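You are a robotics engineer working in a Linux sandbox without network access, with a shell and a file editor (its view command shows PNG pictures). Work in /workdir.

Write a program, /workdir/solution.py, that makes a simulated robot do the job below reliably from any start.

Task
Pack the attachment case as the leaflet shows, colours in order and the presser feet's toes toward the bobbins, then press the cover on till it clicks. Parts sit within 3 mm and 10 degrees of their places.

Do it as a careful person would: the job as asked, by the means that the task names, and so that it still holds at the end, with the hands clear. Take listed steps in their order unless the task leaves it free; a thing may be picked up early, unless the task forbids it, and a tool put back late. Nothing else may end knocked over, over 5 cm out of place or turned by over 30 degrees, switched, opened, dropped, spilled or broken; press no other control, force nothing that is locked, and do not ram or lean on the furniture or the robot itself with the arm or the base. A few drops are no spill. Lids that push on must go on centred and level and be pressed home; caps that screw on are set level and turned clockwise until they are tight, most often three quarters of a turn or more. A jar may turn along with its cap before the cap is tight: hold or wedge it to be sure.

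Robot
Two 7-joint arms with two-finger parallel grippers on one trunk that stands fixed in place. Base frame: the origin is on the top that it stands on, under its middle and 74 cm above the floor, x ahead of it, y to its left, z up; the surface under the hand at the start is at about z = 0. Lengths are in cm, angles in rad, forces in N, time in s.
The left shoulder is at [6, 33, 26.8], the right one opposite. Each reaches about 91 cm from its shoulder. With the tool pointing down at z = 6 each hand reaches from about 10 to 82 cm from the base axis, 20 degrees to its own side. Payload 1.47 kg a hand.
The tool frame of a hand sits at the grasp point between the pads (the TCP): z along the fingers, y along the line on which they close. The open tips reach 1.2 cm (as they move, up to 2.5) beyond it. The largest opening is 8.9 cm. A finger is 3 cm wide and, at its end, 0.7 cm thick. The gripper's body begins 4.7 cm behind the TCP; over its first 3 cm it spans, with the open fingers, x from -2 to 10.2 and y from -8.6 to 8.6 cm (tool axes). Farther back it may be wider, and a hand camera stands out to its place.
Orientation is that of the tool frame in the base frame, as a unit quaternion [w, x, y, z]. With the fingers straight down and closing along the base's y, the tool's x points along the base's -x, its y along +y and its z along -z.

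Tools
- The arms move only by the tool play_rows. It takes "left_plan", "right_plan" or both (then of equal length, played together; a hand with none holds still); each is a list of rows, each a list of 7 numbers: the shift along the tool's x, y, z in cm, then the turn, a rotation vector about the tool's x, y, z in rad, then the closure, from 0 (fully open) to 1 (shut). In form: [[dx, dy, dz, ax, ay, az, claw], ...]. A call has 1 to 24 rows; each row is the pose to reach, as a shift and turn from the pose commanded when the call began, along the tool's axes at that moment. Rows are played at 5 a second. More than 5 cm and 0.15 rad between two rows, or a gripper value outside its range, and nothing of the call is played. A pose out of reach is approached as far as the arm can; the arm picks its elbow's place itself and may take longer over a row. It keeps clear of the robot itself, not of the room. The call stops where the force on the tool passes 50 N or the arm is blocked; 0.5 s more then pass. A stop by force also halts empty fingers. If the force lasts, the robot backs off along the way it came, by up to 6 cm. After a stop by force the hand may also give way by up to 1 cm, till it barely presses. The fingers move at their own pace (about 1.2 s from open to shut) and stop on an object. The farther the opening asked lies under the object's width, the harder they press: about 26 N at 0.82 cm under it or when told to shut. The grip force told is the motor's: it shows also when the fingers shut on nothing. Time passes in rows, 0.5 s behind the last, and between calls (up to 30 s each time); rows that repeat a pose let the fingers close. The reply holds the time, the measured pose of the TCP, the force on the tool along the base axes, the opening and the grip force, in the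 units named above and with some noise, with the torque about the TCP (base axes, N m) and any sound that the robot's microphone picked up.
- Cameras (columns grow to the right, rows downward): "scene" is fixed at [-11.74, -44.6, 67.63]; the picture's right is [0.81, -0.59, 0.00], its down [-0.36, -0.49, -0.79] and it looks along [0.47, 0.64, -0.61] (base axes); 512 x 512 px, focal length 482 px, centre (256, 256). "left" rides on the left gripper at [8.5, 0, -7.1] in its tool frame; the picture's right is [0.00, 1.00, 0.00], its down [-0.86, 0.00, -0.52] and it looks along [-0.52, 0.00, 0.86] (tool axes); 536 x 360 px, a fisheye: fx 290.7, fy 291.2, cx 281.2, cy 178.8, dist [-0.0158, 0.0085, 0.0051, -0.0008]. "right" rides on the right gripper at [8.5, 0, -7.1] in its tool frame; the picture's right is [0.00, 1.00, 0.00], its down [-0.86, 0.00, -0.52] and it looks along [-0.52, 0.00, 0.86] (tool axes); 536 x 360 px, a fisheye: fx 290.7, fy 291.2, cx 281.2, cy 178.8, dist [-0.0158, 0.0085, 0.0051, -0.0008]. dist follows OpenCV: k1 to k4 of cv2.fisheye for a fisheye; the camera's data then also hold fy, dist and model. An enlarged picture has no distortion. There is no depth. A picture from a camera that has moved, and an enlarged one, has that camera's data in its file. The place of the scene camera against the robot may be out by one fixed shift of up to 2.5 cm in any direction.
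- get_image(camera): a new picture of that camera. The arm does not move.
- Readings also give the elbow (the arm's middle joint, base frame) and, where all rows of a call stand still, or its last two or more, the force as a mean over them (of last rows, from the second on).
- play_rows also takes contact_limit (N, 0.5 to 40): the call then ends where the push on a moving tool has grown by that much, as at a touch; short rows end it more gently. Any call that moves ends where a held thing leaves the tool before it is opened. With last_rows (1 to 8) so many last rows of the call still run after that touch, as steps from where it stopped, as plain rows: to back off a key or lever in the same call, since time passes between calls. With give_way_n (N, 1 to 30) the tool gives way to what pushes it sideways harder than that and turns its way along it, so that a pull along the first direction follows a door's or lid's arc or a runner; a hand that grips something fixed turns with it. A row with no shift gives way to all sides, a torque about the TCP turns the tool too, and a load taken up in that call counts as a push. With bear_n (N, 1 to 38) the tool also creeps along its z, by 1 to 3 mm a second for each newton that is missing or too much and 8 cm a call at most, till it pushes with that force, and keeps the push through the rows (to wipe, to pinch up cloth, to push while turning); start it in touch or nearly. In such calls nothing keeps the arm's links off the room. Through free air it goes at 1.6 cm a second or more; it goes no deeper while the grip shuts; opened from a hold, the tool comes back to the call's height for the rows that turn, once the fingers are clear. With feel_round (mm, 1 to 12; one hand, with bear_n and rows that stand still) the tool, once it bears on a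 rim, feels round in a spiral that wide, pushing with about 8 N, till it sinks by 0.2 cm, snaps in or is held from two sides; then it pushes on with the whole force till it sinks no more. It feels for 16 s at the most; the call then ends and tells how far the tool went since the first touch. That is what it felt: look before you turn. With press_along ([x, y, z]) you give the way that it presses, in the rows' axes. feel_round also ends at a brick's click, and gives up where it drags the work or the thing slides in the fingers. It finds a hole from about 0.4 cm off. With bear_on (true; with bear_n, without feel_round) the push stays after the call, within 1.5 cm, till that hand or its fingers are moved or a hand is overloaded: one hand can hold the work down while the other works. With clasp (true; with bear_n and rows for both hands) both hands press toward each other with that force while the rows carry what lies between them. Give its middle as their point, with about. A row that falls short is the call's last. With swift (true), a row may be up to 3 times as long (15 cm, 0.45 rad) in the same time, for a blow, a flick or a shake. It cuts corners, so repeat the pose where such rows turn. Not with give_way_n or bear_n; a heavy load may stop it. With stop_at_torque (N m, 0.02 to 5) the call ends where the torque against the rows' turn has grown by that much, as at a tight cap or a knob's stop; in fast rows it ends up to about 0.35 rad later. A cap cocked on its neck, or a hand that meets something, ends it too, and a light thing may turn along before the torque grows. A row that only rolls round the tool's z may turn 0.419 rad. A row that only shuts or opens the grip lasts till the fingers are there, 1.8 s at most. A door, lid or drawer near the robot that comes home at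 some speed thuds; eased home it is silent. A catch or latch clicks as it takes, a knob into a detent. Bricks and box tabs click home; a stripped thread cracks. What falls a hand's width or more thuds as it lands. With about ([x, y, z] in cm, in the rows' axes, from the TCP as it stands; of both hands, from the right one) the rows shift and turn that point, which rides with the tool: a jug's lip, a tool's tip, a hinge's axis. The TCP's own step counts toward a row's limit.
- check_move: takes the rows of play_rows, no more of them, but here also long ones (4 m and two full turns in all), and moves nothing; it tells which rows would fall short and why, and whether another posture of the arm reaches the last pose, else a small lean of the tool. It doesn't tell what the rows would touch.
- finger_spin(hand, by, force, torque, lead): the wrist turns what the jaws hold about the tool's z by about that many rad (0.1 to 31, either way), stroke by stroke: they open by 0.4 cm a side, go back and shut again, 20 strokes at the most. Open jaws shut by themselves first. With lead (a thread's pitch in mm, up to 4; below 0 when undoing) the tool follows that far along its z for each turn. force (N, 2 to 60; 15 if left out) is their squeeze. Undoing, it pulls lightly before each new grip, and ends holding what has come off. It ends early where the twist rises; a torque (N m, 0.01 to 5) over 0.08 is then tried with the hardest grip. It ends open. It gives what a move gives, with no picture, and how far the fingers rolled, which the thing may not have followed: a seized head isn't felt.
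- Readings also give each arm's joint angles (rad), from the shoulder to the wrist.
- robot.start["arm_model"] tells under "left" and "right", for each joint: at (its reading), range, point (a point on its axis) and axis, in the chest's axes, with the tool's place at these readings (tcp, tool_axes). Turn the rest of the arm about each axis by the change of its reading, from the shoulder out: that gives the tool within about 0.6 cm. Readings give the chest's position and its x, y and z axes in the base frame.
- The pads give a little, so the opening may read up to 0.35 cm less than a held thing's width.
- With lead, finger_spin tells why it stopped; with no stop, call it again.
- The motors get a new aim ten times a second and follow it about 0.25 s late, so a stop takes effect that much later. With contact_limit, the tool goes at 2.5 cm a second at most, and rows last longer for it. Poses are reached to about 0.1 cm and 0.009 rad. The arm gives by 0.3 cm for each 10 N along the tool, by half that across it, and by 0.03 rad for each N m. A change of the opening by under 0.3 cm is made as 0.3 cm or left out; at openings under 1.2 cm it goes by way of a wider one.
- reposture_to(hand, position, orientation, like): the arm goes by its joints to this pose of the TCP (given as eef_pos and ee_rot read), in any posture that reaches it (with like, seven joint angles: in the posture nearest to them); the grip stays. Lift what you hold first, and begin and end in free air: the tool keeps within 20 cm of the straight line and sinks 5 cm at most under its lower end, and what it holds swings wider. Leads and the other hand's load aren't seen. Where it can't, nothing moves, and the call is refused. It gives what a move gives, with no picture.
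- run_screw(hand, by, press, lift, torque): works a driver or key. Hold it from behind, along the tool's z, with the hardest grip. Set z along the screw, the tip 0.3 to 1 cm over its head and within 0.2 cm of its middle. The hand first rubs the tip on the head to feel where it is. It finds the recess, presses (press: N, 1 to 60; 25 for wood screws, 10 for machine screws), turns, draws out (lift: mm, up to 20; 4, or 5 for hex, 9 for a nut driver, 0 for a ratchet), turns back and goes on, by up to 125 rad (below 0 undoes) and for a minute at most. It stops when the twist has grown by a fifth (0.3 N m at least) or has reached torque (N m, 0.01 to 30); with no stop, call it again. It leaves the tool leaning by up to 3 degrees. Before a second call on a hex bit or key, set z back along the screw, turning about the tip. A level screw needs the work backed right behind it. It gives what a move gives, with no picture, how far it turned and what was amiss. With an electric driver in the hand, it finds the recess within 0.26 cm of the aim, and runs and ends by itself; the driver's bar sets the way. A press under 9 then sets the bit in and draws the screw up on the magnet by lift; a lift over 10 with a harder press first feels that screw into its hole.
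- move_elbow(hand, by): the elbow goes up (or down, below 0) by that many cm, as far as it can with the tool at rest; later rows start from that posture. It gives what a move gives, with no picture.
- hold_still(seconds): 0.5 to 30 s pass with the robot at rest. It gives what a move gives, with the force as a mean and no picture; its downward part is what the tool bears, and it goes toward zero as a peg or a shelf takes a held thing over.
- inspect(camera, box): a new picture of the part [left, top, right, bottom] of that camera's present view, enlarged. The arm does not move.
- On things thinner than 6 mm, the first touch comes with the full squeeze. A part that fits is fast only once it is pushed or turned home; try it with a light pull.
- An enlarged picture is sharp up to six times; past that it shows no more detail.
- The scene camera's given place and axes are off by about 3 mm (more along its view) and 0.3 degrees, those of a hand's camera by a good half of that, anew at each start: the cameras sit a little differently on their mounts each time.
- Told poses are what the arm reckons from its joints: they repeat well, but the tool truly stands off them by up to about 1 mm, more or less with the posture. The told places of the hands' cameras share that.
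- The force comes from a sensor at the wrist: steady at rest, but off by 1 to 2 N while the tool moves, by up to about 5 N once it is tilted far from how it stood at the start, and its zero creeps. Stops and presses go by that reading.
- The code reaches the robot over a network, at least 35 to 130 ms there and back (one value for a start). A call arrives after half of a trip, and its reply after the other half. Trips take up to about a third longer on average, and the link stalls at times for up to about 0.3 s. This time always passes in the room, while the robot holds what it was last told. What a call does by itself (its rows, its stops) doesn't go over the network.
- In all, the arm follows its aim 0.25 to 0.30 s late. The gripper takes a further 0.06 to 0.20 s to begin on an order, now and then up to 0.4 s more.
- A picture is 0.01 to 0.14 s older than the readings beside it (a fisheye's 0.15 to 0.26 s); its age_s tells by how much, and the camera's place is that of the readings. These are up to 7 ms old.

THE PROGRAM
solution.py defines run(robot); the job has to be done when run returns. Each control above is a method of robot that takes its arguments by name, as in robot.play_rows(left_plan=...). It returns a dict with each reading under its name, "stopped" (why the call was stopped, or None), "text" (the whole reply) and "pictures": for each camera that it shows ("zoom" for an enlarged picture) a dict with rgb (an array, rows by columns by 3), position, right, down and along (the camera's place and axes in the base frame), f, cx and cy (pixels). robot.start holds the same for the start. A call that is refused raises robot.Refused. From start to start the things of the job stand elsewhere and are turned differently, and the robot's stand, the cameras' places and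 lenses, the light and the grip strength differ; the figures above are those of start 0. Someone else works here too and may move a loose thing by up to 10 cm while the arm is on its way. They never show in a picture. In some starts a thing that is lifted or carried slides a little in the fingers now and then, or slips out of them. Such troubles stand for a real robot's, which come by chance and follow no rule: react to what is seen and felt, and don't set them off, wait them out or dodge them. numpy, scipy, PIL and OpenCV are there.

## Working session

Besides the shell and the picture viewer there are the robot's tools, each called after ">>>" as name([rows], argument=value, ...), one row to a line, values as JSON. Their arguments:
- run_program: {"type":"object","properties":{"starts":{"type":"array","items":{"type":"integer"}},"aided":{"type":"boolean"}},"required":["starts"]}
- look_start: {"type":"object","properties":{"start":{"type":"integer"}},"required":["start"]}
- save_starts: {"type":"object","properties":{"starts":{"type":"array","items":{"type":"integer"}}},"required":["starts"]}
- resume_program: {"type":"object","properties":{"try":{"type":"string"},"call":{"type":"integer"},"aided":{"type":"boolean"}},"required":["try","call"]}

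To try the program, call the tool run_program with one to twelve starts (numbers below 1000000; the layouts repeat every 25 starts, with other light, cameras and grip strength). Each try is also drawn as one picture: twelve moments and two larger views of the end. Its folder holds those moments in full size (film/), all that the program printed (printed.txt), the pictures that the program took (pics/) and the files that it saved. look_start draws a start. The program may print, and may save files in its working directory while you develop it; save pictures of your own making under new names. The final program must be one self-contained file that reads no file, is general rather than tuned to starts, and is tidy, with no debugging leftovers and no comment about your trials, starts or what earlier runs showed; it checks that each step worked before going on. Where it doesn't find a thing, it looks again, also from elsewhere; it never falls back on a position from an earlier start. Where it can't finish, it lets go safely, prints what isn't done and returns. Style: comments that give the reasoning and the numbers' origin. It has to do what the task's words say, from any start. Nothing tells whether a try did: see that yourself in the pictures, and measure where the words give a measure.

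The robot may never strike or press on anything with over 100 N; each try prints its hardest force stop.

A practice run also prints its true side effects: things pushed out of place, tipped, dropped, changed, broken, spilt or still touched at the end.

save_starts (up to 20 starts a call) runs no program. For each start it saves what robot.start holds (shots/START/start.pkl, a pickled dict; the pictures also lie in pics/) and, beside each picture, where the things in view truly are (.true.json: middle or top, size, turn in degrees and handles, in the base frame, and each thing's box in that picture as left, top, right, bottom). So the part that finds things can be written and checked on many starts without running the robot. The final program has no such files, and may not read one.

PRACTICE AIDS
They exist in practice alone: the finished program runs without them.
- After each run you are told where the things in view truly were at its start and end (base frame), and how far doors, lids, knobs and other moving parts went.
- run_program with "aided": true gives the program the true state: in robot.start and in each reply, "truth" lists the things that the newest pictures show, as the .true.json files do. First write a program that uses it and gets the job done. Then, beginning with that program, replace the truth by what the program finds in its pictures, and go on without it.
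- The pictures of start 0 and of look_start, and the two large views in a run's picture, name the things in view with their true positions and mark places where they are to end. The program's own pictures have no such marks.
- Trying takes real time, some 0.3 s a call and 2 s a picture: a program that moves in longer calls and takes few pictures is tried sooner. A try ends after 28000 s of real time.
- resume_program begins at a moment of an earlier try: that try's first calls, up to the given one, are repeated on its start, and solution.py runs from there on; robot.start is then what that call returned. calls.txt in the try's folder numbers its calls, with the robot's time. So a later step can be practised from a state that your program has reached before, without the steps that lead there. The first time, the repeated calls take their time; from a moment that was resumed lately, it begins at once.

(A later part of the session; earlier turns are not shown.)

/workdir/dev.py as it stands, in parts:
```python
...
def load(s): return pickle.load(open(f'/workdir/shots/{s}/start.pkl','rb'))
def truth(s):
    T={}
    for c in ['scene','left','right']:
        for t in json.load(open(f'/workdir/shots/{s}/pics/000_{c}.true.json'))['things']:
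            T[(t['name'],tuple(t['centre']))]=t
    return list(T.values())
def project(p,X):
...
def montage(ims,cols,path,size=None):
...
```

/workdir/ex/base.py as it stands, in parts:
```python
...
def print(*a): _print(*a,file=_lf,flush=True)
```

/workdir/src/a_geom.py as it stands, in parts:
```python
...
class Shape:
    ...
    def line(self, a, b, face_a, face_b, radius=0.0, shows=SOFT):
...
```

```bash
cd /workdir && cat lib.py dev.py t_cal.py t_hand.py kin_test.py ex/base.py
```

```text
import glob
for f in sorted(glob.glob('/workdir/src/[a-y]_*.py')): exec(compile(open(f).read(),f,'exec'))
from dev import load,truth,montage,pickle,json
_a=0.5428
M0=pose((8.5,0,-7.1));M0[:3,:3]=np.array([[0,1,0],[-np.cos(_a),0,-np.sin(_a)],[-np.sin(_a),0,np.cos(_a)]]).T
def mkview(p,fix=np.eye(4)):
    T=pose(p['tp']);T[:3,:3]=p['tR']
    V=View(p,T@M0@fix,[(gripper_shape(p.get('gap',8.9)),T)]);V.tool=T
    return V
def draw(V,items,gain=1.4):
    im=np.clip(V.image*gain,0,255).astype(np.uint8).copy()
    for S,T in items:
        P,uv,n,w=V.edges_of(S,T)
        if not len(P): continue
        sl=np.hypot(1.0,0.015*V.scale_at(T[:3,3]));o,st=V.nearest_edges(uv,n,sl);g=st*np.exp(-(o/sl)**2/2)
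        for (u,v),a,b in zip(uv,g,w): cv2.circle(im,(int(u*16+.5),int(v*16+.5)),20 if b>.3 else 10,(255,0,0) if a<.3 else (0,255,255),-1,cv2.LINE_AA,4)
    return im
import pickle,json,numpy as np,cv2
def load(s): return pickle.load(open(f'/workdir/shots/{s}/start.pkl','rb'))
def truth(s):
    T={}
    for c in ['scene','left','right']:
        for t in json.load(open(f'/workdir/shots/{s}/pics/000_{c}.true.json'))['things']:
            T[(t['name'],tuple(t['centre']))]=t
    return list(T.values())
def project(p,X):
    X=np.asarray(X,float)
    d=X-np.asarray(p['position'])
    x=d@np.asarray(p['right']);y=d@np.asarray(p['down']);z=d@np.asarray(p['along'])
    if p.get('model')=='fisheye':
        r=np.hypot(x,y)+1e-12; th=np.arctan2(r,z); k=p['dist']; t2=th*th
        td=th*(1+t2*(k[0]+t2*(k[1]+t2*(k[2]+t2*k[3]))))
        return np.stack([p['cx']+p['f']*td*x/r,p['cy']+p['fy']*td*y/r],-1)
    return np.stack([p['cx']+p['f']*x/z,p['cy']+p.get('fy',p['f'])*y/z],-1)
def sample(p,X):
    uv=project(p,X).astype(np.float32)
    return cv2.remap(p['rgb'],uv[...,0],uv[...,1],cv2.INTER_CUBIC)
def readpic(path):
    p=json.load(open(path.replace('.png','.json')))
    p={k:(np.array(v) if isinstance(v,list) else v) for k,v in p.items()}
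    p['rgb']=cv2.imread(path)[...,::-1].copy()
    return p
def montage(ims,cols,path,size=None):
    if size: ims=[cv2.resize(i,size,interpolation=cv2.INTER_AREA) for i in ims]
    h=max(i.shape[0] for i in ims);w=max(i.shape[1] for i in ims)
    rows=(len(ims)+cols-1)//cols
    m=np.zeros((rows*h,cols*w,3),np.uint8)
    for k,i in enumerate(ims):
        if i.ndim==2: i=np.dstack([i]*3)
        m[k//cols*h:k//cols*h+i.shape[0],k%cols*w:k%cols*w+i.shape[1]]=i
    cv2.imwrite(path,m[...,::-1])
from lib import *
import time
def calib(S):
    def res(x):
        M=M0@pose(x[:3],x[3:6]);C=upright(*x[6:10]);r=[x[:3]/.4,x[3:6]/.004,[x[8]/.05]]
        for T,seen in S:
            D=inverse(C)@T@M@seen;r+=[D[:3,3]/.025,turn_of(D)/.0025]
        return np.concatenate(r)
    C=S[0][0]@M0@S[0][1]
    s=least_squares(res,[0]*6+[*C[:2,3],0,yaw_of(C)],loss='soft_l1');print(np.round(s.x,4),np.round(s.fun[7:].reshape(-1,6).std(0),2));return s.x
parts=job_parts()
for f in('runs/005_start0/z.pkl','runs/010_start0/z.pkl'):
    o=pickle.load(open(f,'rb'));S=[]
    if '010' in f:o=[p for p in o if p['tag'].endswith('wide') or p['tag']=='all']
    for p in o:
        V=mkview(p);t0=time.time();sh=case_shape(parts)
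        T=scan(sh,[upright(36,23.5,-.3,-PI/2)],V,1,.15)[0][1]
        T=fit(sh,T,V,[1,1,1,.03,.03,.05],.3);print(p['tag'],p['rgb'].shape,round(p['f']),np.round(T[:3,3],2),np.round(turn_of(T@pose(turn=(0,0,PI/2))),4),round(support(sh,T,V),2),round(time.time()-t0,2))
        if p['f']<500:S.append((V.tool,inverse(V.camera)@T))
    x=calib(S);calib(S[:3])
from lib import *
import time
o=pickle.load(open('runs/010_start0/z.pkl','rb'))
P={p.name:p for p in job_parts()};P['needle pack']=P['purple needle pack'];P['plastic bobbin']=P['yellow bobbin']
fix=pose((-0.07,0.103,0.327),(0.003,-0.001,-0.003));np.set_printoptions(suppress=True,linewidth=200)
ims=[];H={}
rel={'needle pack':0,'hemming foot':np.pi,'zip foot':np.pi/2,'gliding foot':0,'seam guide':np.pi/2}
for p in o:
    n,k=p['tag'].rsplit(' ',1) if ' ' in p['tag'] else (0,0)
    if k not in('grip','high','low','low2','down'):continue
    if k in('low2','down') and n in('needle pack','plastic bobbin'):continue
    V=mkview(p,fix);part=P[n];t0=time.time()
    tz={'seam guide':.65,'bobbin case':.55}.get(n,part.pinch[2])
    if k=='grip':
        c=[]
        for a in np.arange(4)*np.pi/2:
            G=pose((0,0,tip_reach(p['gap'])))@pose(turn=(0,np.pi,0))@pose(turn=(0,0,a))@pose(-np.array([*part.pinch[:2],tz]))
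            T=fit(part.shape,V.tool@G,V,[.2,.1,.03,.003,.003,.01],.1,V.tool@pose((0,0,2)));c.append((support(part.shape,T,V),a,inverse(V.tool)@T,G))
        H[n]=max(c,key=lambda x:x[0])[3]
    G=H[n];out=[]
    for sp in ([.2,.1,.001,.001,.001,.005],[.3,.1,.3,.01,.1,.01]):
        fr=V.tool@pose((0,0,2.5))
        T=scan(part.shape,[V.tool@G],V,.6,.04,V.tool[:3,:1].T)[0][1]
        T=fit(part.shape,T,V,sp,.06,fr);D=inverse(fr)@T@inverse(G)@inverse(V.tool)@fr
        out.append(f'{np.round(D[:3,3],3)} {np.round(turn_of(D),3)} s={support(part.shape,T,V):.2f}')
    print(n,k,*out,round(time.time()-t0,2),sep=' | ')
    if k in('grip','high','down'):ims.append(draw(V,[(part.shape,T)]))
montage(ims,6,'v/b.png',(330,330))
from dev import *
from scipy.spatial.transform import Rotation as Rot
def Rz(a): return Rot.from_rotvec([0,0,a]).as_matrix()
def Ry(a): return Rot.from_rotvec([0,a,0]).as_matrix()
def down(yaw,tilt=0): return Rz(yaw)@np.diag([-1.,1,-1])@Ry(tilt)
def fk(m,q):
    R=np.eye(3);t=np.array([0,0,26.8]);P=[];A=[]
    for p,a,d in zip(np.array(m['point']),np.array(m['axis']),q-np.array(m['at'])):
        P.append(R@p+t);A.append(R@a)
        S=Rot.from_rotvec(a*d).as_matrix(); t=t+R@(p-S@p);R=R@S
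    return R@m['tcp']+t,R@np.array(m['tool_axes']).T,np.array(P),np.array(A)
def ik(m,q,p,R):
    for it in range(4):
        x,Q,P,A=fk(m,q);J=np.vstack([np.cross(A,x-P).T/30,A.T])
        e=np.r_[(p-x)/30,Rot.from_matrix(R@Q.T).as_rotvec()]
        q=q+J.T@np.linalg.solve(J@J.T+1e-5*np.eye(6),e)
    return q
for s in (20,8,11):
    m=load(s)['arm_model']['right'];o=pickle.load(open(f'runs/006_start{s}/z.pkl','rb'))
    for a,b in zip(o,o[1:]):
        q=a['q'];w=Rot.from_matrix(a['tR'].T@b['tR']).as_rotvec()
        for k in np.linspace(0,1,15)[1:]: q=ik(m,q,a['tp']+(b['tp']-a['tp'])*k,a['tR']@Rot.from_rotvec(w*k).as_matrix())
        if s!=11: print(np.round(q-b['q'],2),np.round(fk(m,q)[2][3]-fk(m,b['q'])[2][3],1),np.round(fk(m,b['q'])[0]-b['tp'],2))
print([ (s,load(s)['left_elbow']) for s in (3,21,23,9,6,24,12)])
import numpy as np, cv2, pickle, time
from scipy.spatial.transform import Rotation as Rot
def project(p,X):
    X=np.asarray(X,float)
    d=X-np.asarray(p['position'])
    x=d@np.asarray(p['right']);y=d@np.asarray(p['down']);z=d@np.asarray(p['along'])
    if p.get('model')=='fisheye':
        r=np.hypot(x,y)+1e-12; th=np.arctan2(r,z); k=p['dist']; t2=th*th
        td=th*(1+t2*(k[0]+t2*(k[1]+t2*(k[2]+t2*k[3]))))
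        return np.stack([p['cx']+p['f']*td*x/r,p['cy']+p['fy']*td*y/r],-1)
    return np.stack([p['cx']+p['f']*x/z,p['cy']+p.get('fy',p['f'])*y/z],-1)
def Rz(a): return Rot.from_rotvec([0,0,a]).as_matrix()
def Ry(a): return Rot.from_rotvec([0,a,0]).as_matrix()
DOWN=np.diag([-1.,1,-1])
def down(yaw,tilt=0): return Rz(yaw)@DOWN@Ry(tilt)
CAMP=np.array([8.5,0,-7.1]); CAMA=np.array([-.517,0,.856])
LOG=[]
class Arm:
    def __init__(s,robot,name):
        s.robot=robot;s.name=name;s.claw=0.;s.read(robot.start)
        p=robot.start['pictures'][name]; s.lens=p
        s.cp=s.R.T@(p['position']-s.p); s.cR=s.R.T@np.array([p['right'],p['down'],p['along']]).T
    def read(s,r):
        s.r=r
        s.p=np.array(r[s.name+'_eef_pos']);q=r[s.name+'_ee_rot'];s.R=Rot.from_quat([*q[1:],q[0]]).as_matrix()
        s.q=np.array(r[s.name+'_joint angles']);s.gap=r[s.name+'_finger_gap'];s.F=np.array(r[s.name+'_contact_force'])
    def rows(s,rows,**kw):
        r=s.robot.play_rows(**{s.name+'_plan':[[float(v) for v in x] for x in rows]},**kw); s.read(r); 
        if r['stopped']: print('STOP',r['stopped'])
        return r
    def move(s,p,R=None,claw=None,step=4.5,hold=1,**kw):
        R=s.R if R is None else R
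        if claw is not None: s.claw=claw
        for it in range(6):
            d=s.R.T@(np.array(p)-s.p); w=Rot.from_matrix(s.R.T@R).as_rotvec()
            n=int(max(np.linalg.norm(d)/step,np.linalg.norm(w)/.14))+1
            m=min(n,24-hold)
            rows=[[*(d*k/n),*(w*k/n),s.claw] for k in range(1,m+1)]
            r=s.rows(rows+[rows[-1]]*hold,**kw)
            if m==n or r['stopped']: break
        print(s.name,'move',np.round(p,2),'err',np.round(s.p-p,2),np.round(Rot.from_matrix(s.R@R.T).as_rotvec(),3),'q',s.q,'t',r['time'])
        return r
    def cam(s):
        A=s.R@s.cR
        return dict(s.lens,position=s.p+s.R@s.cp,right=A[:,0],down=A[:,1],along=A[:,2])
    def zoom(s,c,rad,tag=''):
        cam=s.cam(); uv=project(cam,c); h=rad*291/np.linalg.norm(np.array(c)-cam['position'])
        box=[int(max(0,uv[0]-h)),int(max(0,uv[1]-h)),int(min(535,uv[0]+h)),int(min(359,uv[1]+h))]
        p=s.robot.inspect(camera=s.name,box=box)['pictures']['zoom']
        p=dict(p,tag=tag,tp=s.p,tR=s.R,q=s.q,gap=s.gap,box=box,arm=s.name); LOG.append(p); return p
    def image(s,tag=''):
        p=s.robot.get_image(camera=s.name)['pictures'][s.name]
        p=dict(p,tag=tag,tp=s.p,tR=s.R,q=s.q,gap=s.gap,arm=s.name); LOG.append(p); return p
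    def look(s,c,yaw,tilt,dist):
        R=down(yaw,tilt)
        return s.move(np.array(c)-R@CAMA*dist-R@CAMP,R,hold=2)
def save(): pickle.dump(LOG,open('z.pkl','wb'))
def thing(robot,name,k=0): return [t for t in robot.start['truth'] if t['name']==name][k]
def wrap(a): return (a+np.pi)%(2*np.pi)-np.pi
class PArm(Arm):
    def __init__(s,robot,name):
        Arm.__init__(s,robot,name); s.side=1 if name=='left' else -1; s.sh=np.array([6,33*s.side]); s.tilt=0.
        s.yaw=s.az(s.p)+s.side*((s.side*(0-s.az(s.p))+.8)%(2*np.pi)-.8)
    def az(s,p): return np.arctan2(p[1]-s.sh[1],p[0]-s.sh[0])
    def go(s,p,yaw,tilt=0,claw=None,hold=1,quiet=False,**kw):
        if claw is not None: s.claw=claw
        p=np.array(p,float); p0=s.p.copy()
        n=int(max(np.linalg.norm(p-p0)/4.5,np.hypot(yaw-s.yaw,tilt-s.tilt)/.135))+1
        P=[(p0+(p-p0)*k/n,down(s.yaw+(yaw-s.yaw)*k/n,s.tilt+(tilt-s.tilt)*k/n)) for k in range(1,n+1)]
        P+=[P[-1]]*hold
        for i in range(0,len(P),20):
            r=s.rows([[*(s.R.T@(a-s.p)),*Rot.from_matrix(s.R.T@b).as_rotvec(),s.claw] for a,b in P[i:i+20]],**kw)
            if r['stopped']: break
        s.yaw=yaw;s.tilt=tilt
        if not quiet: print(s.name,'go',np.round(p,2),round(yaw,2),round(tilt,2),'err',np.round(s.p-p,2),np.round(Rot.from_matrix(s.R@down(yaw,tilt).T).as_rotvec(),3),'q',s.q,'t',r['time'])
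        return r
    def look(s,c,yaw,tilt,dist):
        R=down(yaw,tilt)
        return s.go(np.array(c)-R@CAMA*dist-R@CAMP,yaw,tilt,hold=2)
_lf=open('log.txt','w')
_print=print
def print(*a): _print(*a,file=_lf,flush=True)
```

View /workdir/start0/pics/000_scene.png

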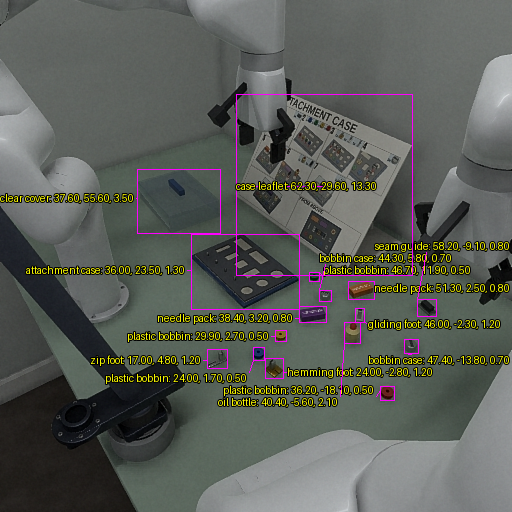

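```bash
cd /workdir && cat ex/e6.py && python -c "
from dev import *
for t in truth(0): print({k:t[k] for k in t if k!='box'})
s=load(0)
print(s.keys())
print(s['arm_model']['left'])
print(s['text'][:1500])
"
```

```text
def tip(gap):
    y=3.5465-(8.89-gap)/2
    return 1.24+np.sqrt(5.5**2-y*y)-4.204
def claw(g): return float(np.clip(1-g/8.9,0,1))
def near(robot,name,xy):
    return min([t for t in robot.start['truth'] if t['name']==name],key=lambda t:np.hypot(t['centre'][0]-xy[0],t['centre'][1]-xy[1]))
def fine(A,p,yaw):
    A.go(np.array(p)+[0,0,.5],yaw+.03,quiet=True,hold=0); A.go(p,yaw,quiet=True,hold=2)
def probe(A,depth):
    n=int(depth/.1)
    r=A.rows([[0,0,.1*k,0,0,0,A.claw] for k in range(1,n+1)],contact_limit=2.5)
    return A.p[2]
def run(robot):
    A=PArm(robot,'left')
    case=np.array([35.95,23.42])
    jobs=[('needle pack',(38.4,3.2),(0,0),np.pi*0,2.2,.55,(-.2,4.4),1.23,True),
          ('plastic bobbin',(29.9,2.7),(0,0),0,2.1,.2,(-3.9,-4.5),1.57,True),
          ('hemming foot',(24,-2.8),(0,.39),0,1.0,.9,(-.5,-.2),1.23,False),
          ('zip foot',(17,4.8),(0,.98),np.pi/2,.8,.9,(-7.7,-.2),1.23,False),
          ('gliding foot',(46,-2.3),(0,.65),0,1.0,.9,(-4.1,-.2),1.23,False),
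          ('bobbin case',(44.3,5.8),(0,0),0,2.3,.55,(7.4,-.3),1.23,False),
          ('seam guide',(58.2,-9.1),(0,0),np.pi/2,1.2,.65,(3.4,-.2),1.23,False),
          ('oil bottle',(40.4,-5.6),(0,0),0,2.6,.7,(7,4),1.23,False)]
    for name,xy,off,rel,w,tz,uv,z0,scan in jobs:
        t=near(robot,name,xy); y0=np.radians(t['yaw'])
        if name in('plastic bobbin','oil bottle'): y0=-np.pi/2
        c=np.array([*t['centre'][:2],0])+Rz(y0)@[*off,0]
        az=A.az(c)
        best=None
        for r in (rel,rel+np.pi):
            a=az+(y0+r-az)%(2*np.pi); b=A.az(case)+(-np.pi/2+r-A.az(case))%(2*np.pi)
            cost=max(abs(a-az-np.pi),abs(b-A.az(case)-np.pi))
            if best is None or cost<best[0]: best=(cost,a,b)
        _,a,b=best
        A.go(c+[0,0,12],a,claw=claw(w+1.4))
        A.go(c+[0,0,6],a); A.zoom(c+[0,0,1],3,name+' pre')
        fine(A,c+[0,0,tz+tip(w)],a)
        r=A.rows([[0,0,0,0,0,0,claw(w-.8)]]*3);A.claw=claw(w-.8);print(name,'gap',A.gap,r['left_grip_force'],A.F)
        A.zoom(c+[0,0,.7],2.6,name+' grip')
        A.go(c+[0,0,9],a)
        d=np.array([*case,0])+Rz(-np.pi/2)@[uv[0]+off[0],uv[1]+off[1],0]
        A.go(d+[0,0,9+1.5],b)
        zf=z0+tz+tip(w); zh=zf+(1.5 if 'plastic' in name else .9)
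        fine(A,d+[0,0,zh+1],b)
        A.zoom(d+[0,0,zh+1-tip(w)-tz+.5],2.8,name+' high');A.zoom(d+[0,0,1.5],12,name+' wide')
        fine(A,d+[0,0,zh],b)
        A.zoom(d+[0,0,zh-tip(w)-tz+.5],2.8,name+' low')
        if scan:
            for ax in (0,1):
                for o in (-.3,-.2,-.15,-.1,-.05,0,.05,.1,.15,.2,.3):
                    p=d+[0,0,zh];p[ax]+=o
                    fine(A,p,b);z=probe(A,zh-zf+.4);print(name,ax,o,'sunk to',round(z-zf,2),np.round(A.p[:2]-d[:2],2),A.F,A.gap)
                    A.go(A.p+[0,0,1.2],b,quiet=True)
            fine(A,d+[0,0,zh],b);A.zoom(d+[0,0,zh-tip(w)-tz+.5],2.8,name+' low2')
        z=probe(A,zh-zf+.4);print(name,'sunk to',round(z-zf,2),A.F)
        A.zoom(d+[0,0,2],2.8,name+' down')
        A.claw=claw(w+.6);A.rows([[0,0,0,0,0,0,A.claw]]*2)
        A.go(A.p+[0,0,3],b,quiet=True);A.zoom(d+[0,0,2],2.8,name+' after')
        A.go(A.p+[0,0,5],b,quiet=True)
    A.look([36,23.5,1.5],np.pi,.54,24);A.zoom([36,23.5,1.5],12,'all')
    save()
{'name': 'plastic bobbin', 'centre': [36.2, -18.1, 0.5], 'size': [2.1, 2.1, 0.9], 'yaw': 48.0, 'tilt': 0, 'foot_top_z': [0.0, 0.9]}
{'name': 'plastic bobbin', 'centre': [29.9, 2.7, 0.5], 'size': [2.1, 2.1, 0.9], 'yaw': 133.0, 'tilt': 0, 'foot_top_z': [0.0, 0.9]}
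{'name': 'plastic bobbin', 'centre': [46.7, 11.9, 0.5], 'size': [2.1, 2.1, 0.9], 'yaw': -155.0, 'tilt': 0, 'foot_top_z': [0.0, 0.9]}
{'name': 'plastic bobbin', 'centre': [24.0, 1.7, 0.5], 'size': [2.1, 2.1, 0.9], 'yaw': 100.0, 'tilt': 0, 'foot_top_z': [0.0, 0.9]}
{'name': 'bobbin case', 'centre': [44.3, 5.8, 0.7], 'size': [2.3, 2.3, 1.4], 'yaw': 122.0, 'tilt': 0, 'foot_top_z': [0.0, 1.4]}
{'name': 'bobbin case', 'centre': [47.4, -13.8, 0.7], 'size': [2.3, 2.3, 1.4], 'yaw': -128.0, 'tilt': 0, 'foot_top_z': [0.0, 1.4]}
{'name': 'zip foot', 'centre': [17.0, 4.8, 1.2], 'size': [1.1, 3.6, 2.4], 'yaw': -97.0, 'tilt': 0, 'foot_top_z': [0.0, 2.4]}
{'name': 'gliding foot', 'centre': [46.0, -2.3, 1.2], 'size': [1.6, 3.0, 2.4], 'yaw': 130.0, 'tilt': 0, 'foot_top_z': [0.0, 2.4]}
{'name': 'hemming foot', 'centre': [24.0, -2.8, 1.2], 'size': [2.2, 2.5, 2.4], 'yaw': 7.0, 'tilt': 0, 'foot_top_z': [0.0, 2.4]}
{'name': 'needle pack', 'centre': [51.3, 2.5, 0.8], 'size': [4.8, 2.2, 1.5], 'yaw': -14.0, 'tilt': 0, 'foot_top_z': [0.0, 1.5]}
{'name': 'needle pack', 'centre': [38.4, 3.2, 0.8], 'size': [4.8, 2.2, 1.5], 'yaw': 155.0, 'tilt': 0, 'foot_top_z': [0.0, 1.5]}
{'name': 'oil bottle', 'centre': [40.4, -5.6, 2.1], 'size': [2.6, 2.6, 4.2], 'yaw': -32.0, 'tilt': 0, 'foot_top_z': [0.0, 4.2]}
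{'name': 'seam guide', 'centre': [58.2, -9.1, 0.8], 'size': [1.9, 3.4, 1.6], 'yaw': -10.0, 'tilt': 0, 'foot_top_z': [0.0, 1.6]}
{'name': 'clear cover', 'centre': [37.6, 55.6, 3.5], 'size': [20.4, 14.0, 6.9], 'yaw': -94.0, 'tilt': 0, 'foot_top_z': [0.0, 6.9]}
{'name': 'attachment case', 'centre': [36.0, 23.5, 1.3], 'size': [21.0, 14.6, 2.5], 'yaw': -90.0, 'tilt': 0, 'foot_top_z': [0.0, 2.5]}
{'name': 'case leaflet', 'centre': [62.3, 29.6, 13.3], 'size': [42.0, 19.3, 26.5], 'yaw': -90.0, 'tilt': 0, 'foot_top_z': [0.0, 26.5]}
dict_keys(['stopped', 'text', 'time', 'left_eef_pos', 'left_ee_rot', 'left_contact_force', 'left_ft_torque', 'left_finger_gap', 'left_grip_force', 'left_joint angles', 'left_elbow', 'right_eef_pos', 'right_ee_rot', 'right_contact_force', 'right_ft_torque', 'right_finger_gap', 'right_grip_force', 'right_joint angles', 'right_elbow', 'chest position', 'chest axes', 'pictures', 'arm_model'])
{'at': [0.64926, -0.42377, -0.29653, 2.26003, -0.12531, 1.29032, -2.729], 'range': [[-3.05433, 3.05433], [-2.02458, 2.05949], [-3.05433, 3.05433], [-0.05236, 3.15905], [-3.05433, 3.05433], [-1.65806, 3.10669], [-3.05433, 3.05433]], 'point': [[6.0, 33.0, 0.0], [6.0, 33.0, 0.0], [-3.6, 40.28, 26.71], [0.98, 38.74, 28.78], [33.47, 25.58, 26.7], [33.47, 25.58, 26.7], [40.44, 22.53, 17.01]], 'axis': [[0.0, 0.0, -1.0], [0.6046, 0.7966, 0.0], [0.3275, -0.2486, -0.9116], [0.366, 0.9228, -0.1201], [-0.8805, 0.3852, 0.2763], [0.4008, 0.9162, 0.0001], [-0.0005, 0.0001, 1.0]], 'slides': [False, False, False, False, False, False, False], 'tcp': [40.44, 22.53, 2.03], 'tool_axes': [[-1.0, -0.0002, -0.0005], [-0.0002, 1.0, -0.0001], [0.0005, -0.0001, -1.0]]}
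time: 0.0
left_eef_pos: [40.44, 22.52, 28.81]
left_ee_rot: [0.0, 0.0, 1.0, 0.0]
left_contact_force: [0.0, 0.0, 0.0]
left_ft_torque: [0.0, 0.0, 0.0]
left_finger_gap: 8.87
left_grip_force: 0.2
left_joint angles: [0.649, -0.424, -0.297, 2.26, -0.126, 1.29, -2.73]
left_elbow: [0.99, 38.72, 55.62]
right_eef_pos: [41.22, -21.04, 25.91]
right_ee_rot: [0.0, 0.0, 1.0, 0.0]
right_contact_force: [0.0, 0.0, 0.0]
right_ft_torque: [0.0, 0.0, 0.0]
right_finger_gap: 8.87
right_grip_force: 0.1
right_joint angles: [1.379, -0.588, -0.867, 2.279, -0.456, 1.299, -2.409]
right_elbow: [7.4, -47.01, 53.1]
chest position: [-0.01, -0.0, 26.81]
chest axes: [[1.0, 0.0, 0.0], [0.0, 1.0, 0.0], [0.0, 0.0, 1.0]]
```

```bash
cd /workdir && cat > maps.py <<'E'
from dev import *
ims=[]
for s in range(25):
    im=np.full((330,500,3),255,np.uint8);k=2.4
    P=lambda x,y:(int(260-y*k),int(290-x*k))
    S=load(s)
    for t in truth(s):
        c=t['centre'];a=np.radians(t['yaw']);w,l=t['size'][:2]
        R=np.array([[np.cos(a),-np.sin(a)],[np.sin(a),np.cos(a)]])
        pts=np.array([P(*(c[:2]+R@[i*w/2,j*l/2])) for i,j in((1,1),(1,-1),(-1,-1),(-1,1))])
        col={'attachment case':(0,0,200),'clear cover':(0,160,200),'case leaflet':(200,120,0)}.get(t['name'],(200,0,0) if 'oil' in t['name'] else (0,0,0))
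        cv2.polylines(im,[pts],True,col,1)
        if t['name']=='attachment case':
            cv2.line(im,P(c[0]+38.5,-100),P(c[0]+38.5,c[1]+63),(100,100,100));cv2.line(im,P(c[0]-41,c[1]+63),P(c[0]+38.5,c[1]+63),(100,100,100));cv2.line(im,P(c[0]-41,c[1]+63),P(c[0]-41,-100),(180,180,180))
    for y in(33,-33):
        cv2.circle(im,P(6,y),int(6.3*k),(0,150,0));cv2.circle(im,P(6,y),int(71*k),(180,220,180))
    cv2.circle(im,P(3,0),int(5.5*k),(0,150,0))
    for h in('left','right'):cv2.circle(im,P(*S[h+'_eef_pos'][:2]),4,(255,0,255),-1)
    cv2.putText(im,str(s),(5,20),0,.7,(0,0,0),2)
    ims.append(im)
montage(ims[:12],4,'v/a.png');montage(ims[12:],4,'v/b.png')
E
python maps.py
```

```text
(no output)
```

View /workdir/v/a.png

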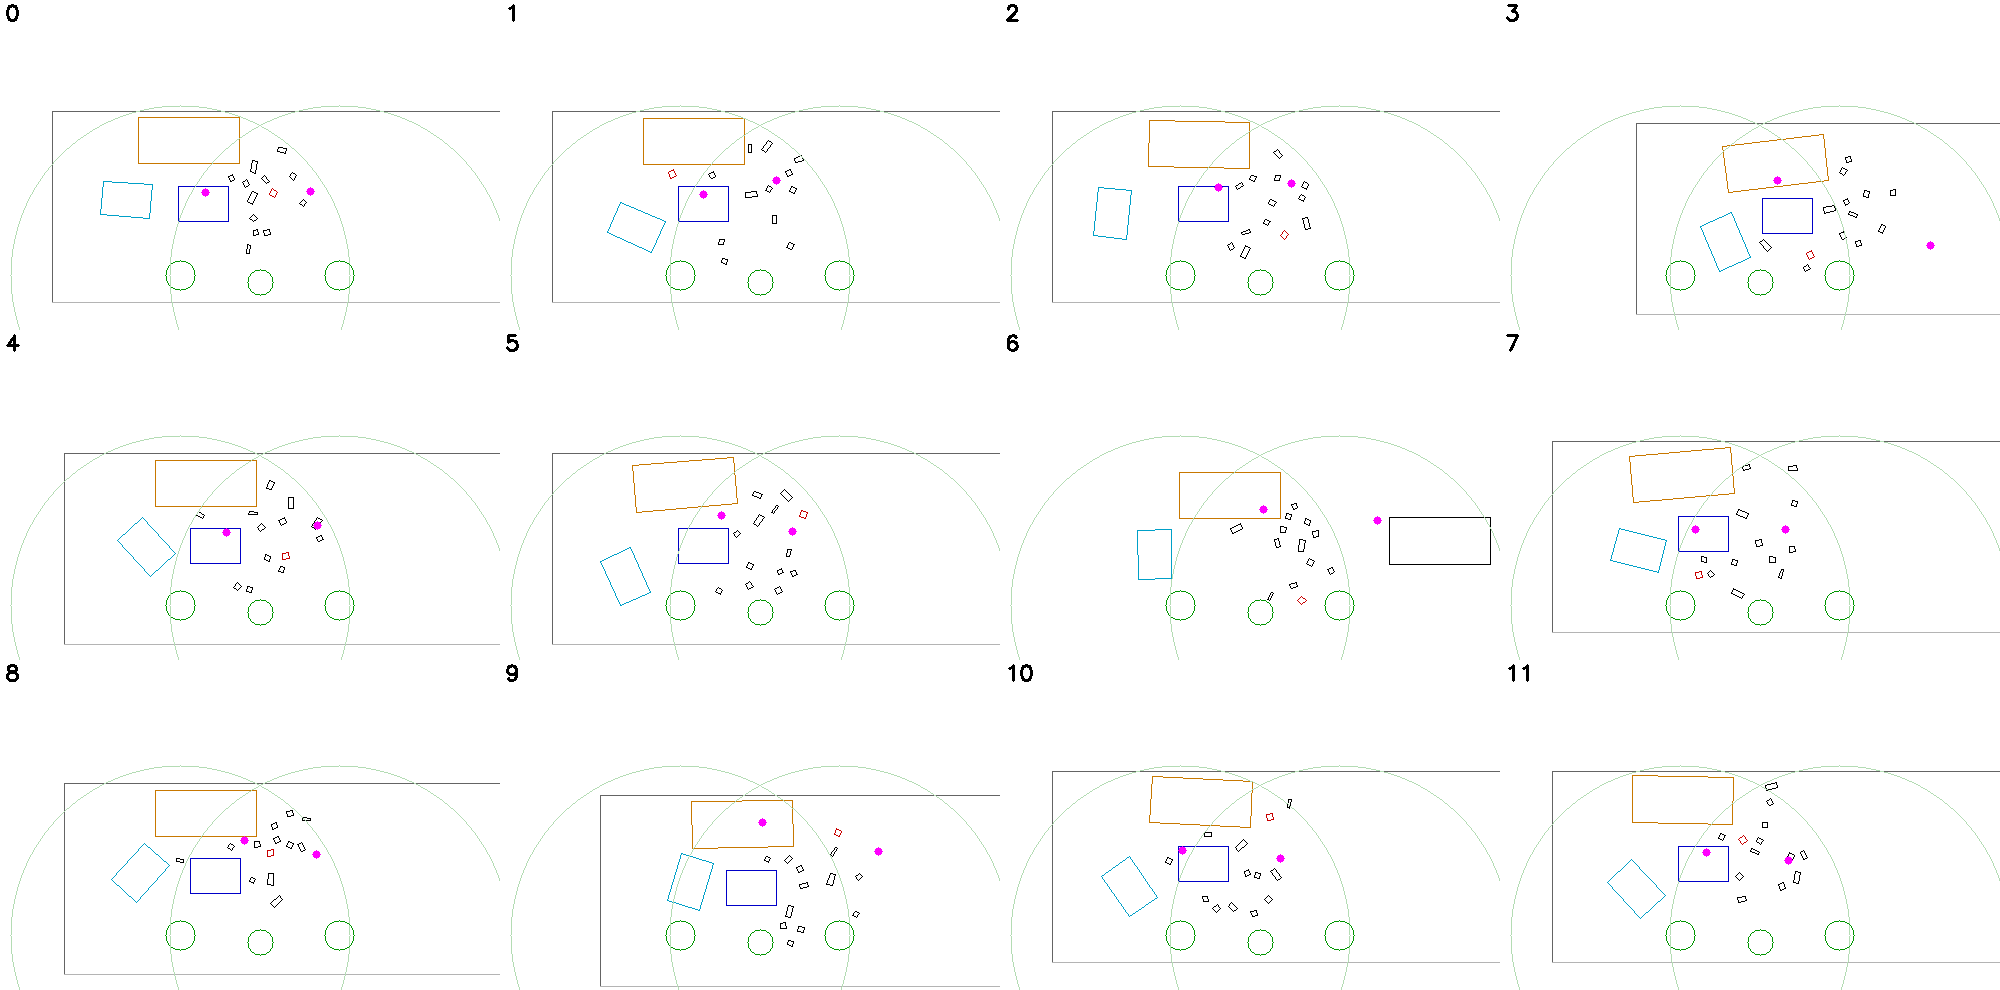

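View /workdir/v/b.png

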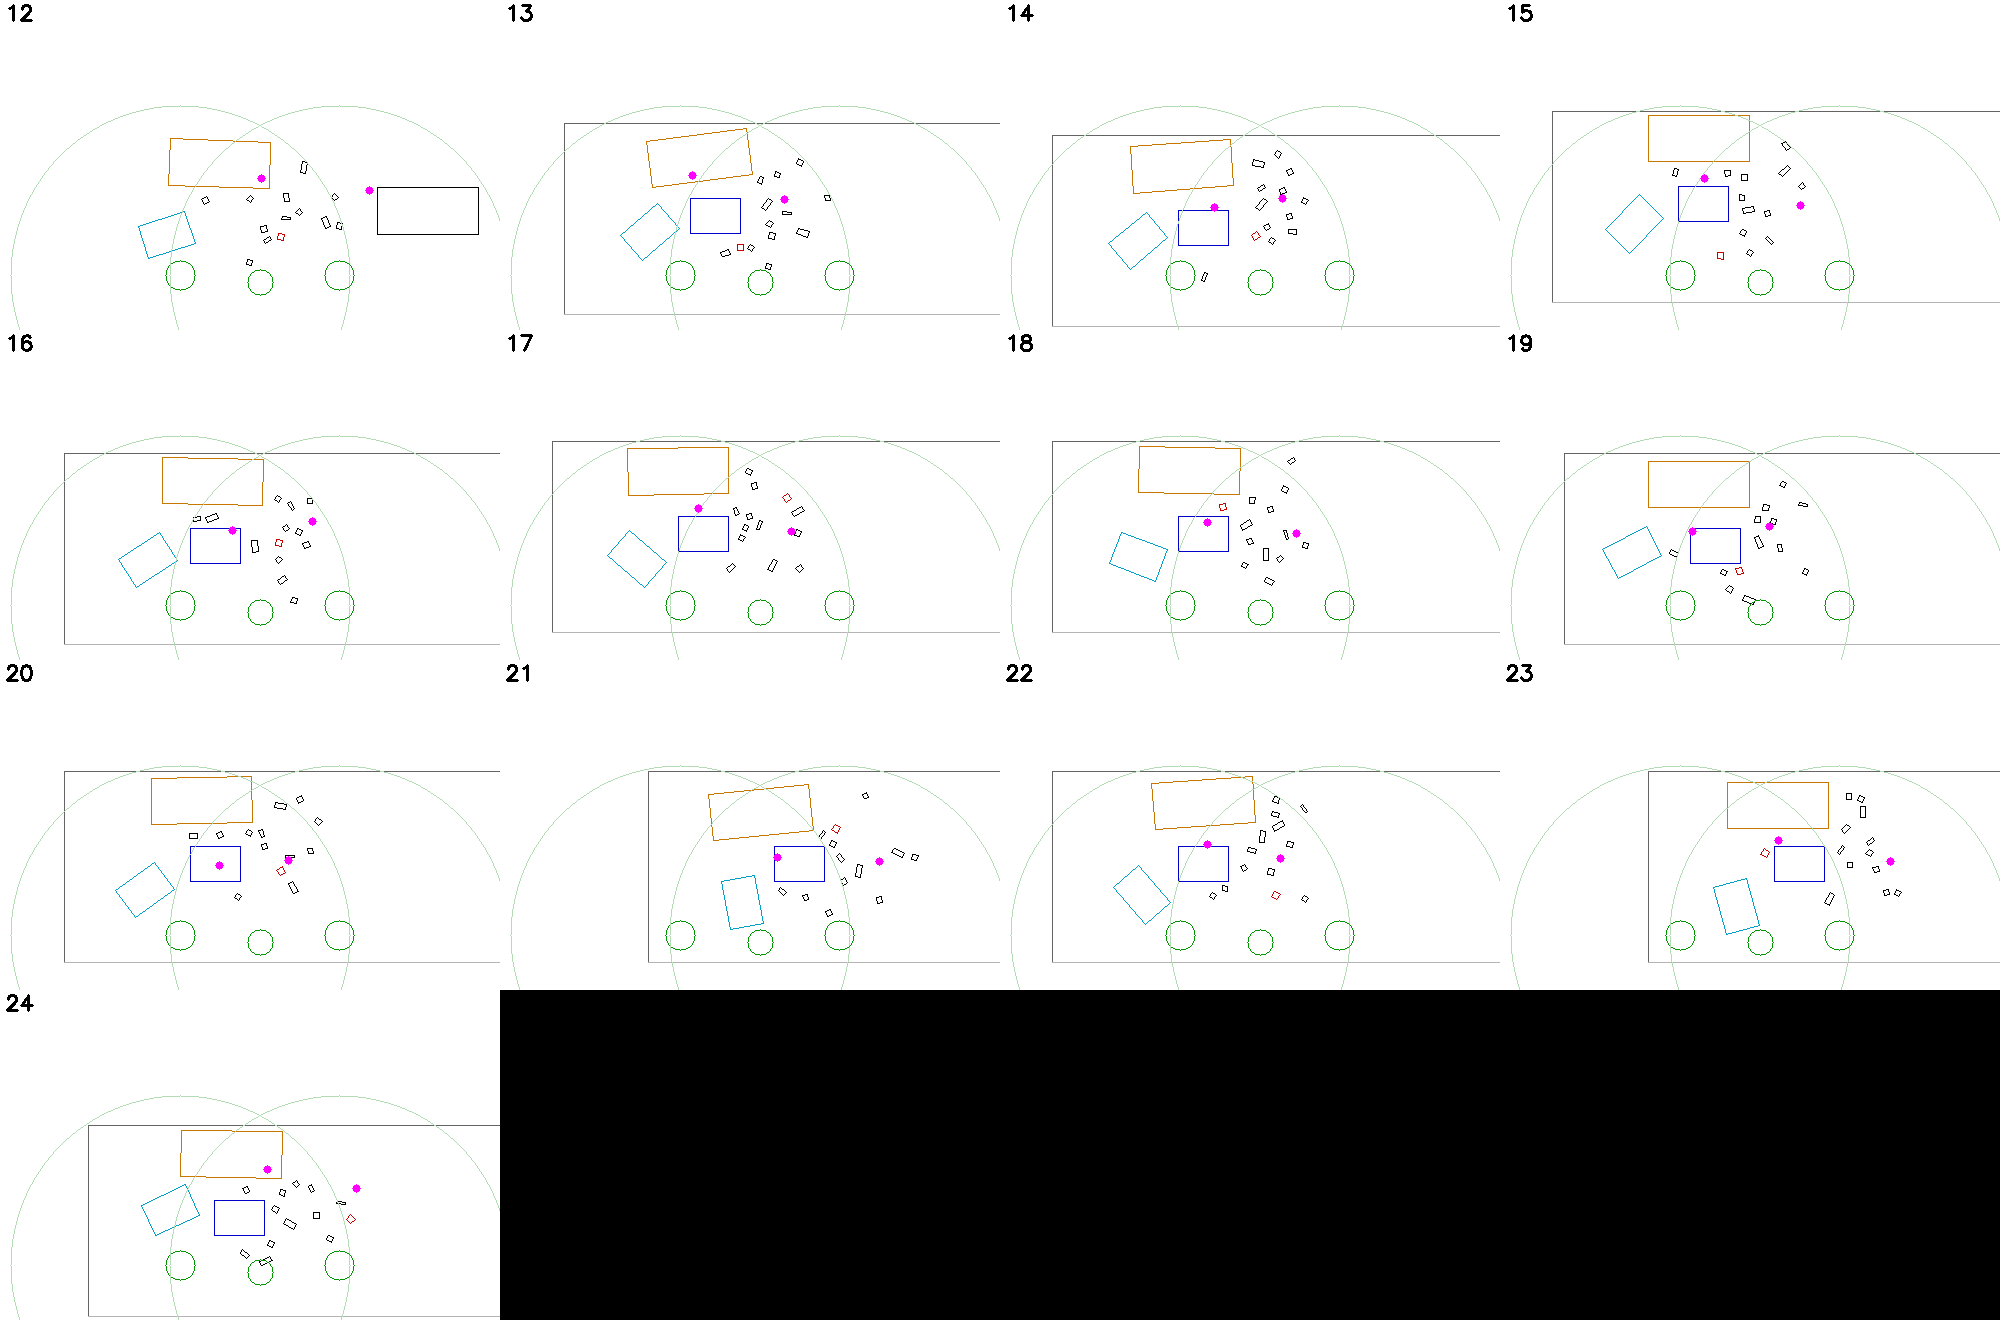

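```bash
cd /workdir && cat > tmp.py <<'E'
from dev import *
ims=[]
for s in (19,24,6,9,14,13):
    p=load(s)['pictures']['scene']
    c=project(p,[5,0 if s!=14 else 23,3]).astype(int)
    x0=int(np.clip(c[0]-80,0,512-160));y0=int(np.clip(c[1]-90,0,512-160))
    im=cv2.resize(np.clip(p['rgb'][y0:y0+160,x0:x0+160]*1.6,0,255).astype(np.uint8),(480,480),interpolation=cv2.INTER_CUBIC)
    for r,z in((5.5,0),):
        for a in np.arange(0,6.28,.2):
            u=(project(p,[3+r*np.cos(a),r*np.sin(a),z])-[x0,y0])*3
            cv2.circle(im,tuple(u.astype(int)),1,(255,0,0),-1)
    cv2.putText(im,str(s),(5,20),0,.7,(255,255,0),2)
    ims.append(im);print(s,p['position'])
montage(ims,3,'v/a.png')
E
python tmp.py
```

```text
19 [ -3.66 -24.24  92.06]
24 [-9.12  1.   76.2 ]
6 [ -6.47  -0.88 113.84]
9 [-11.3   15.56 106.11]
14 [ -6.67   1.71 105.47]
13 [-12.15 -31.67  92.01]
```

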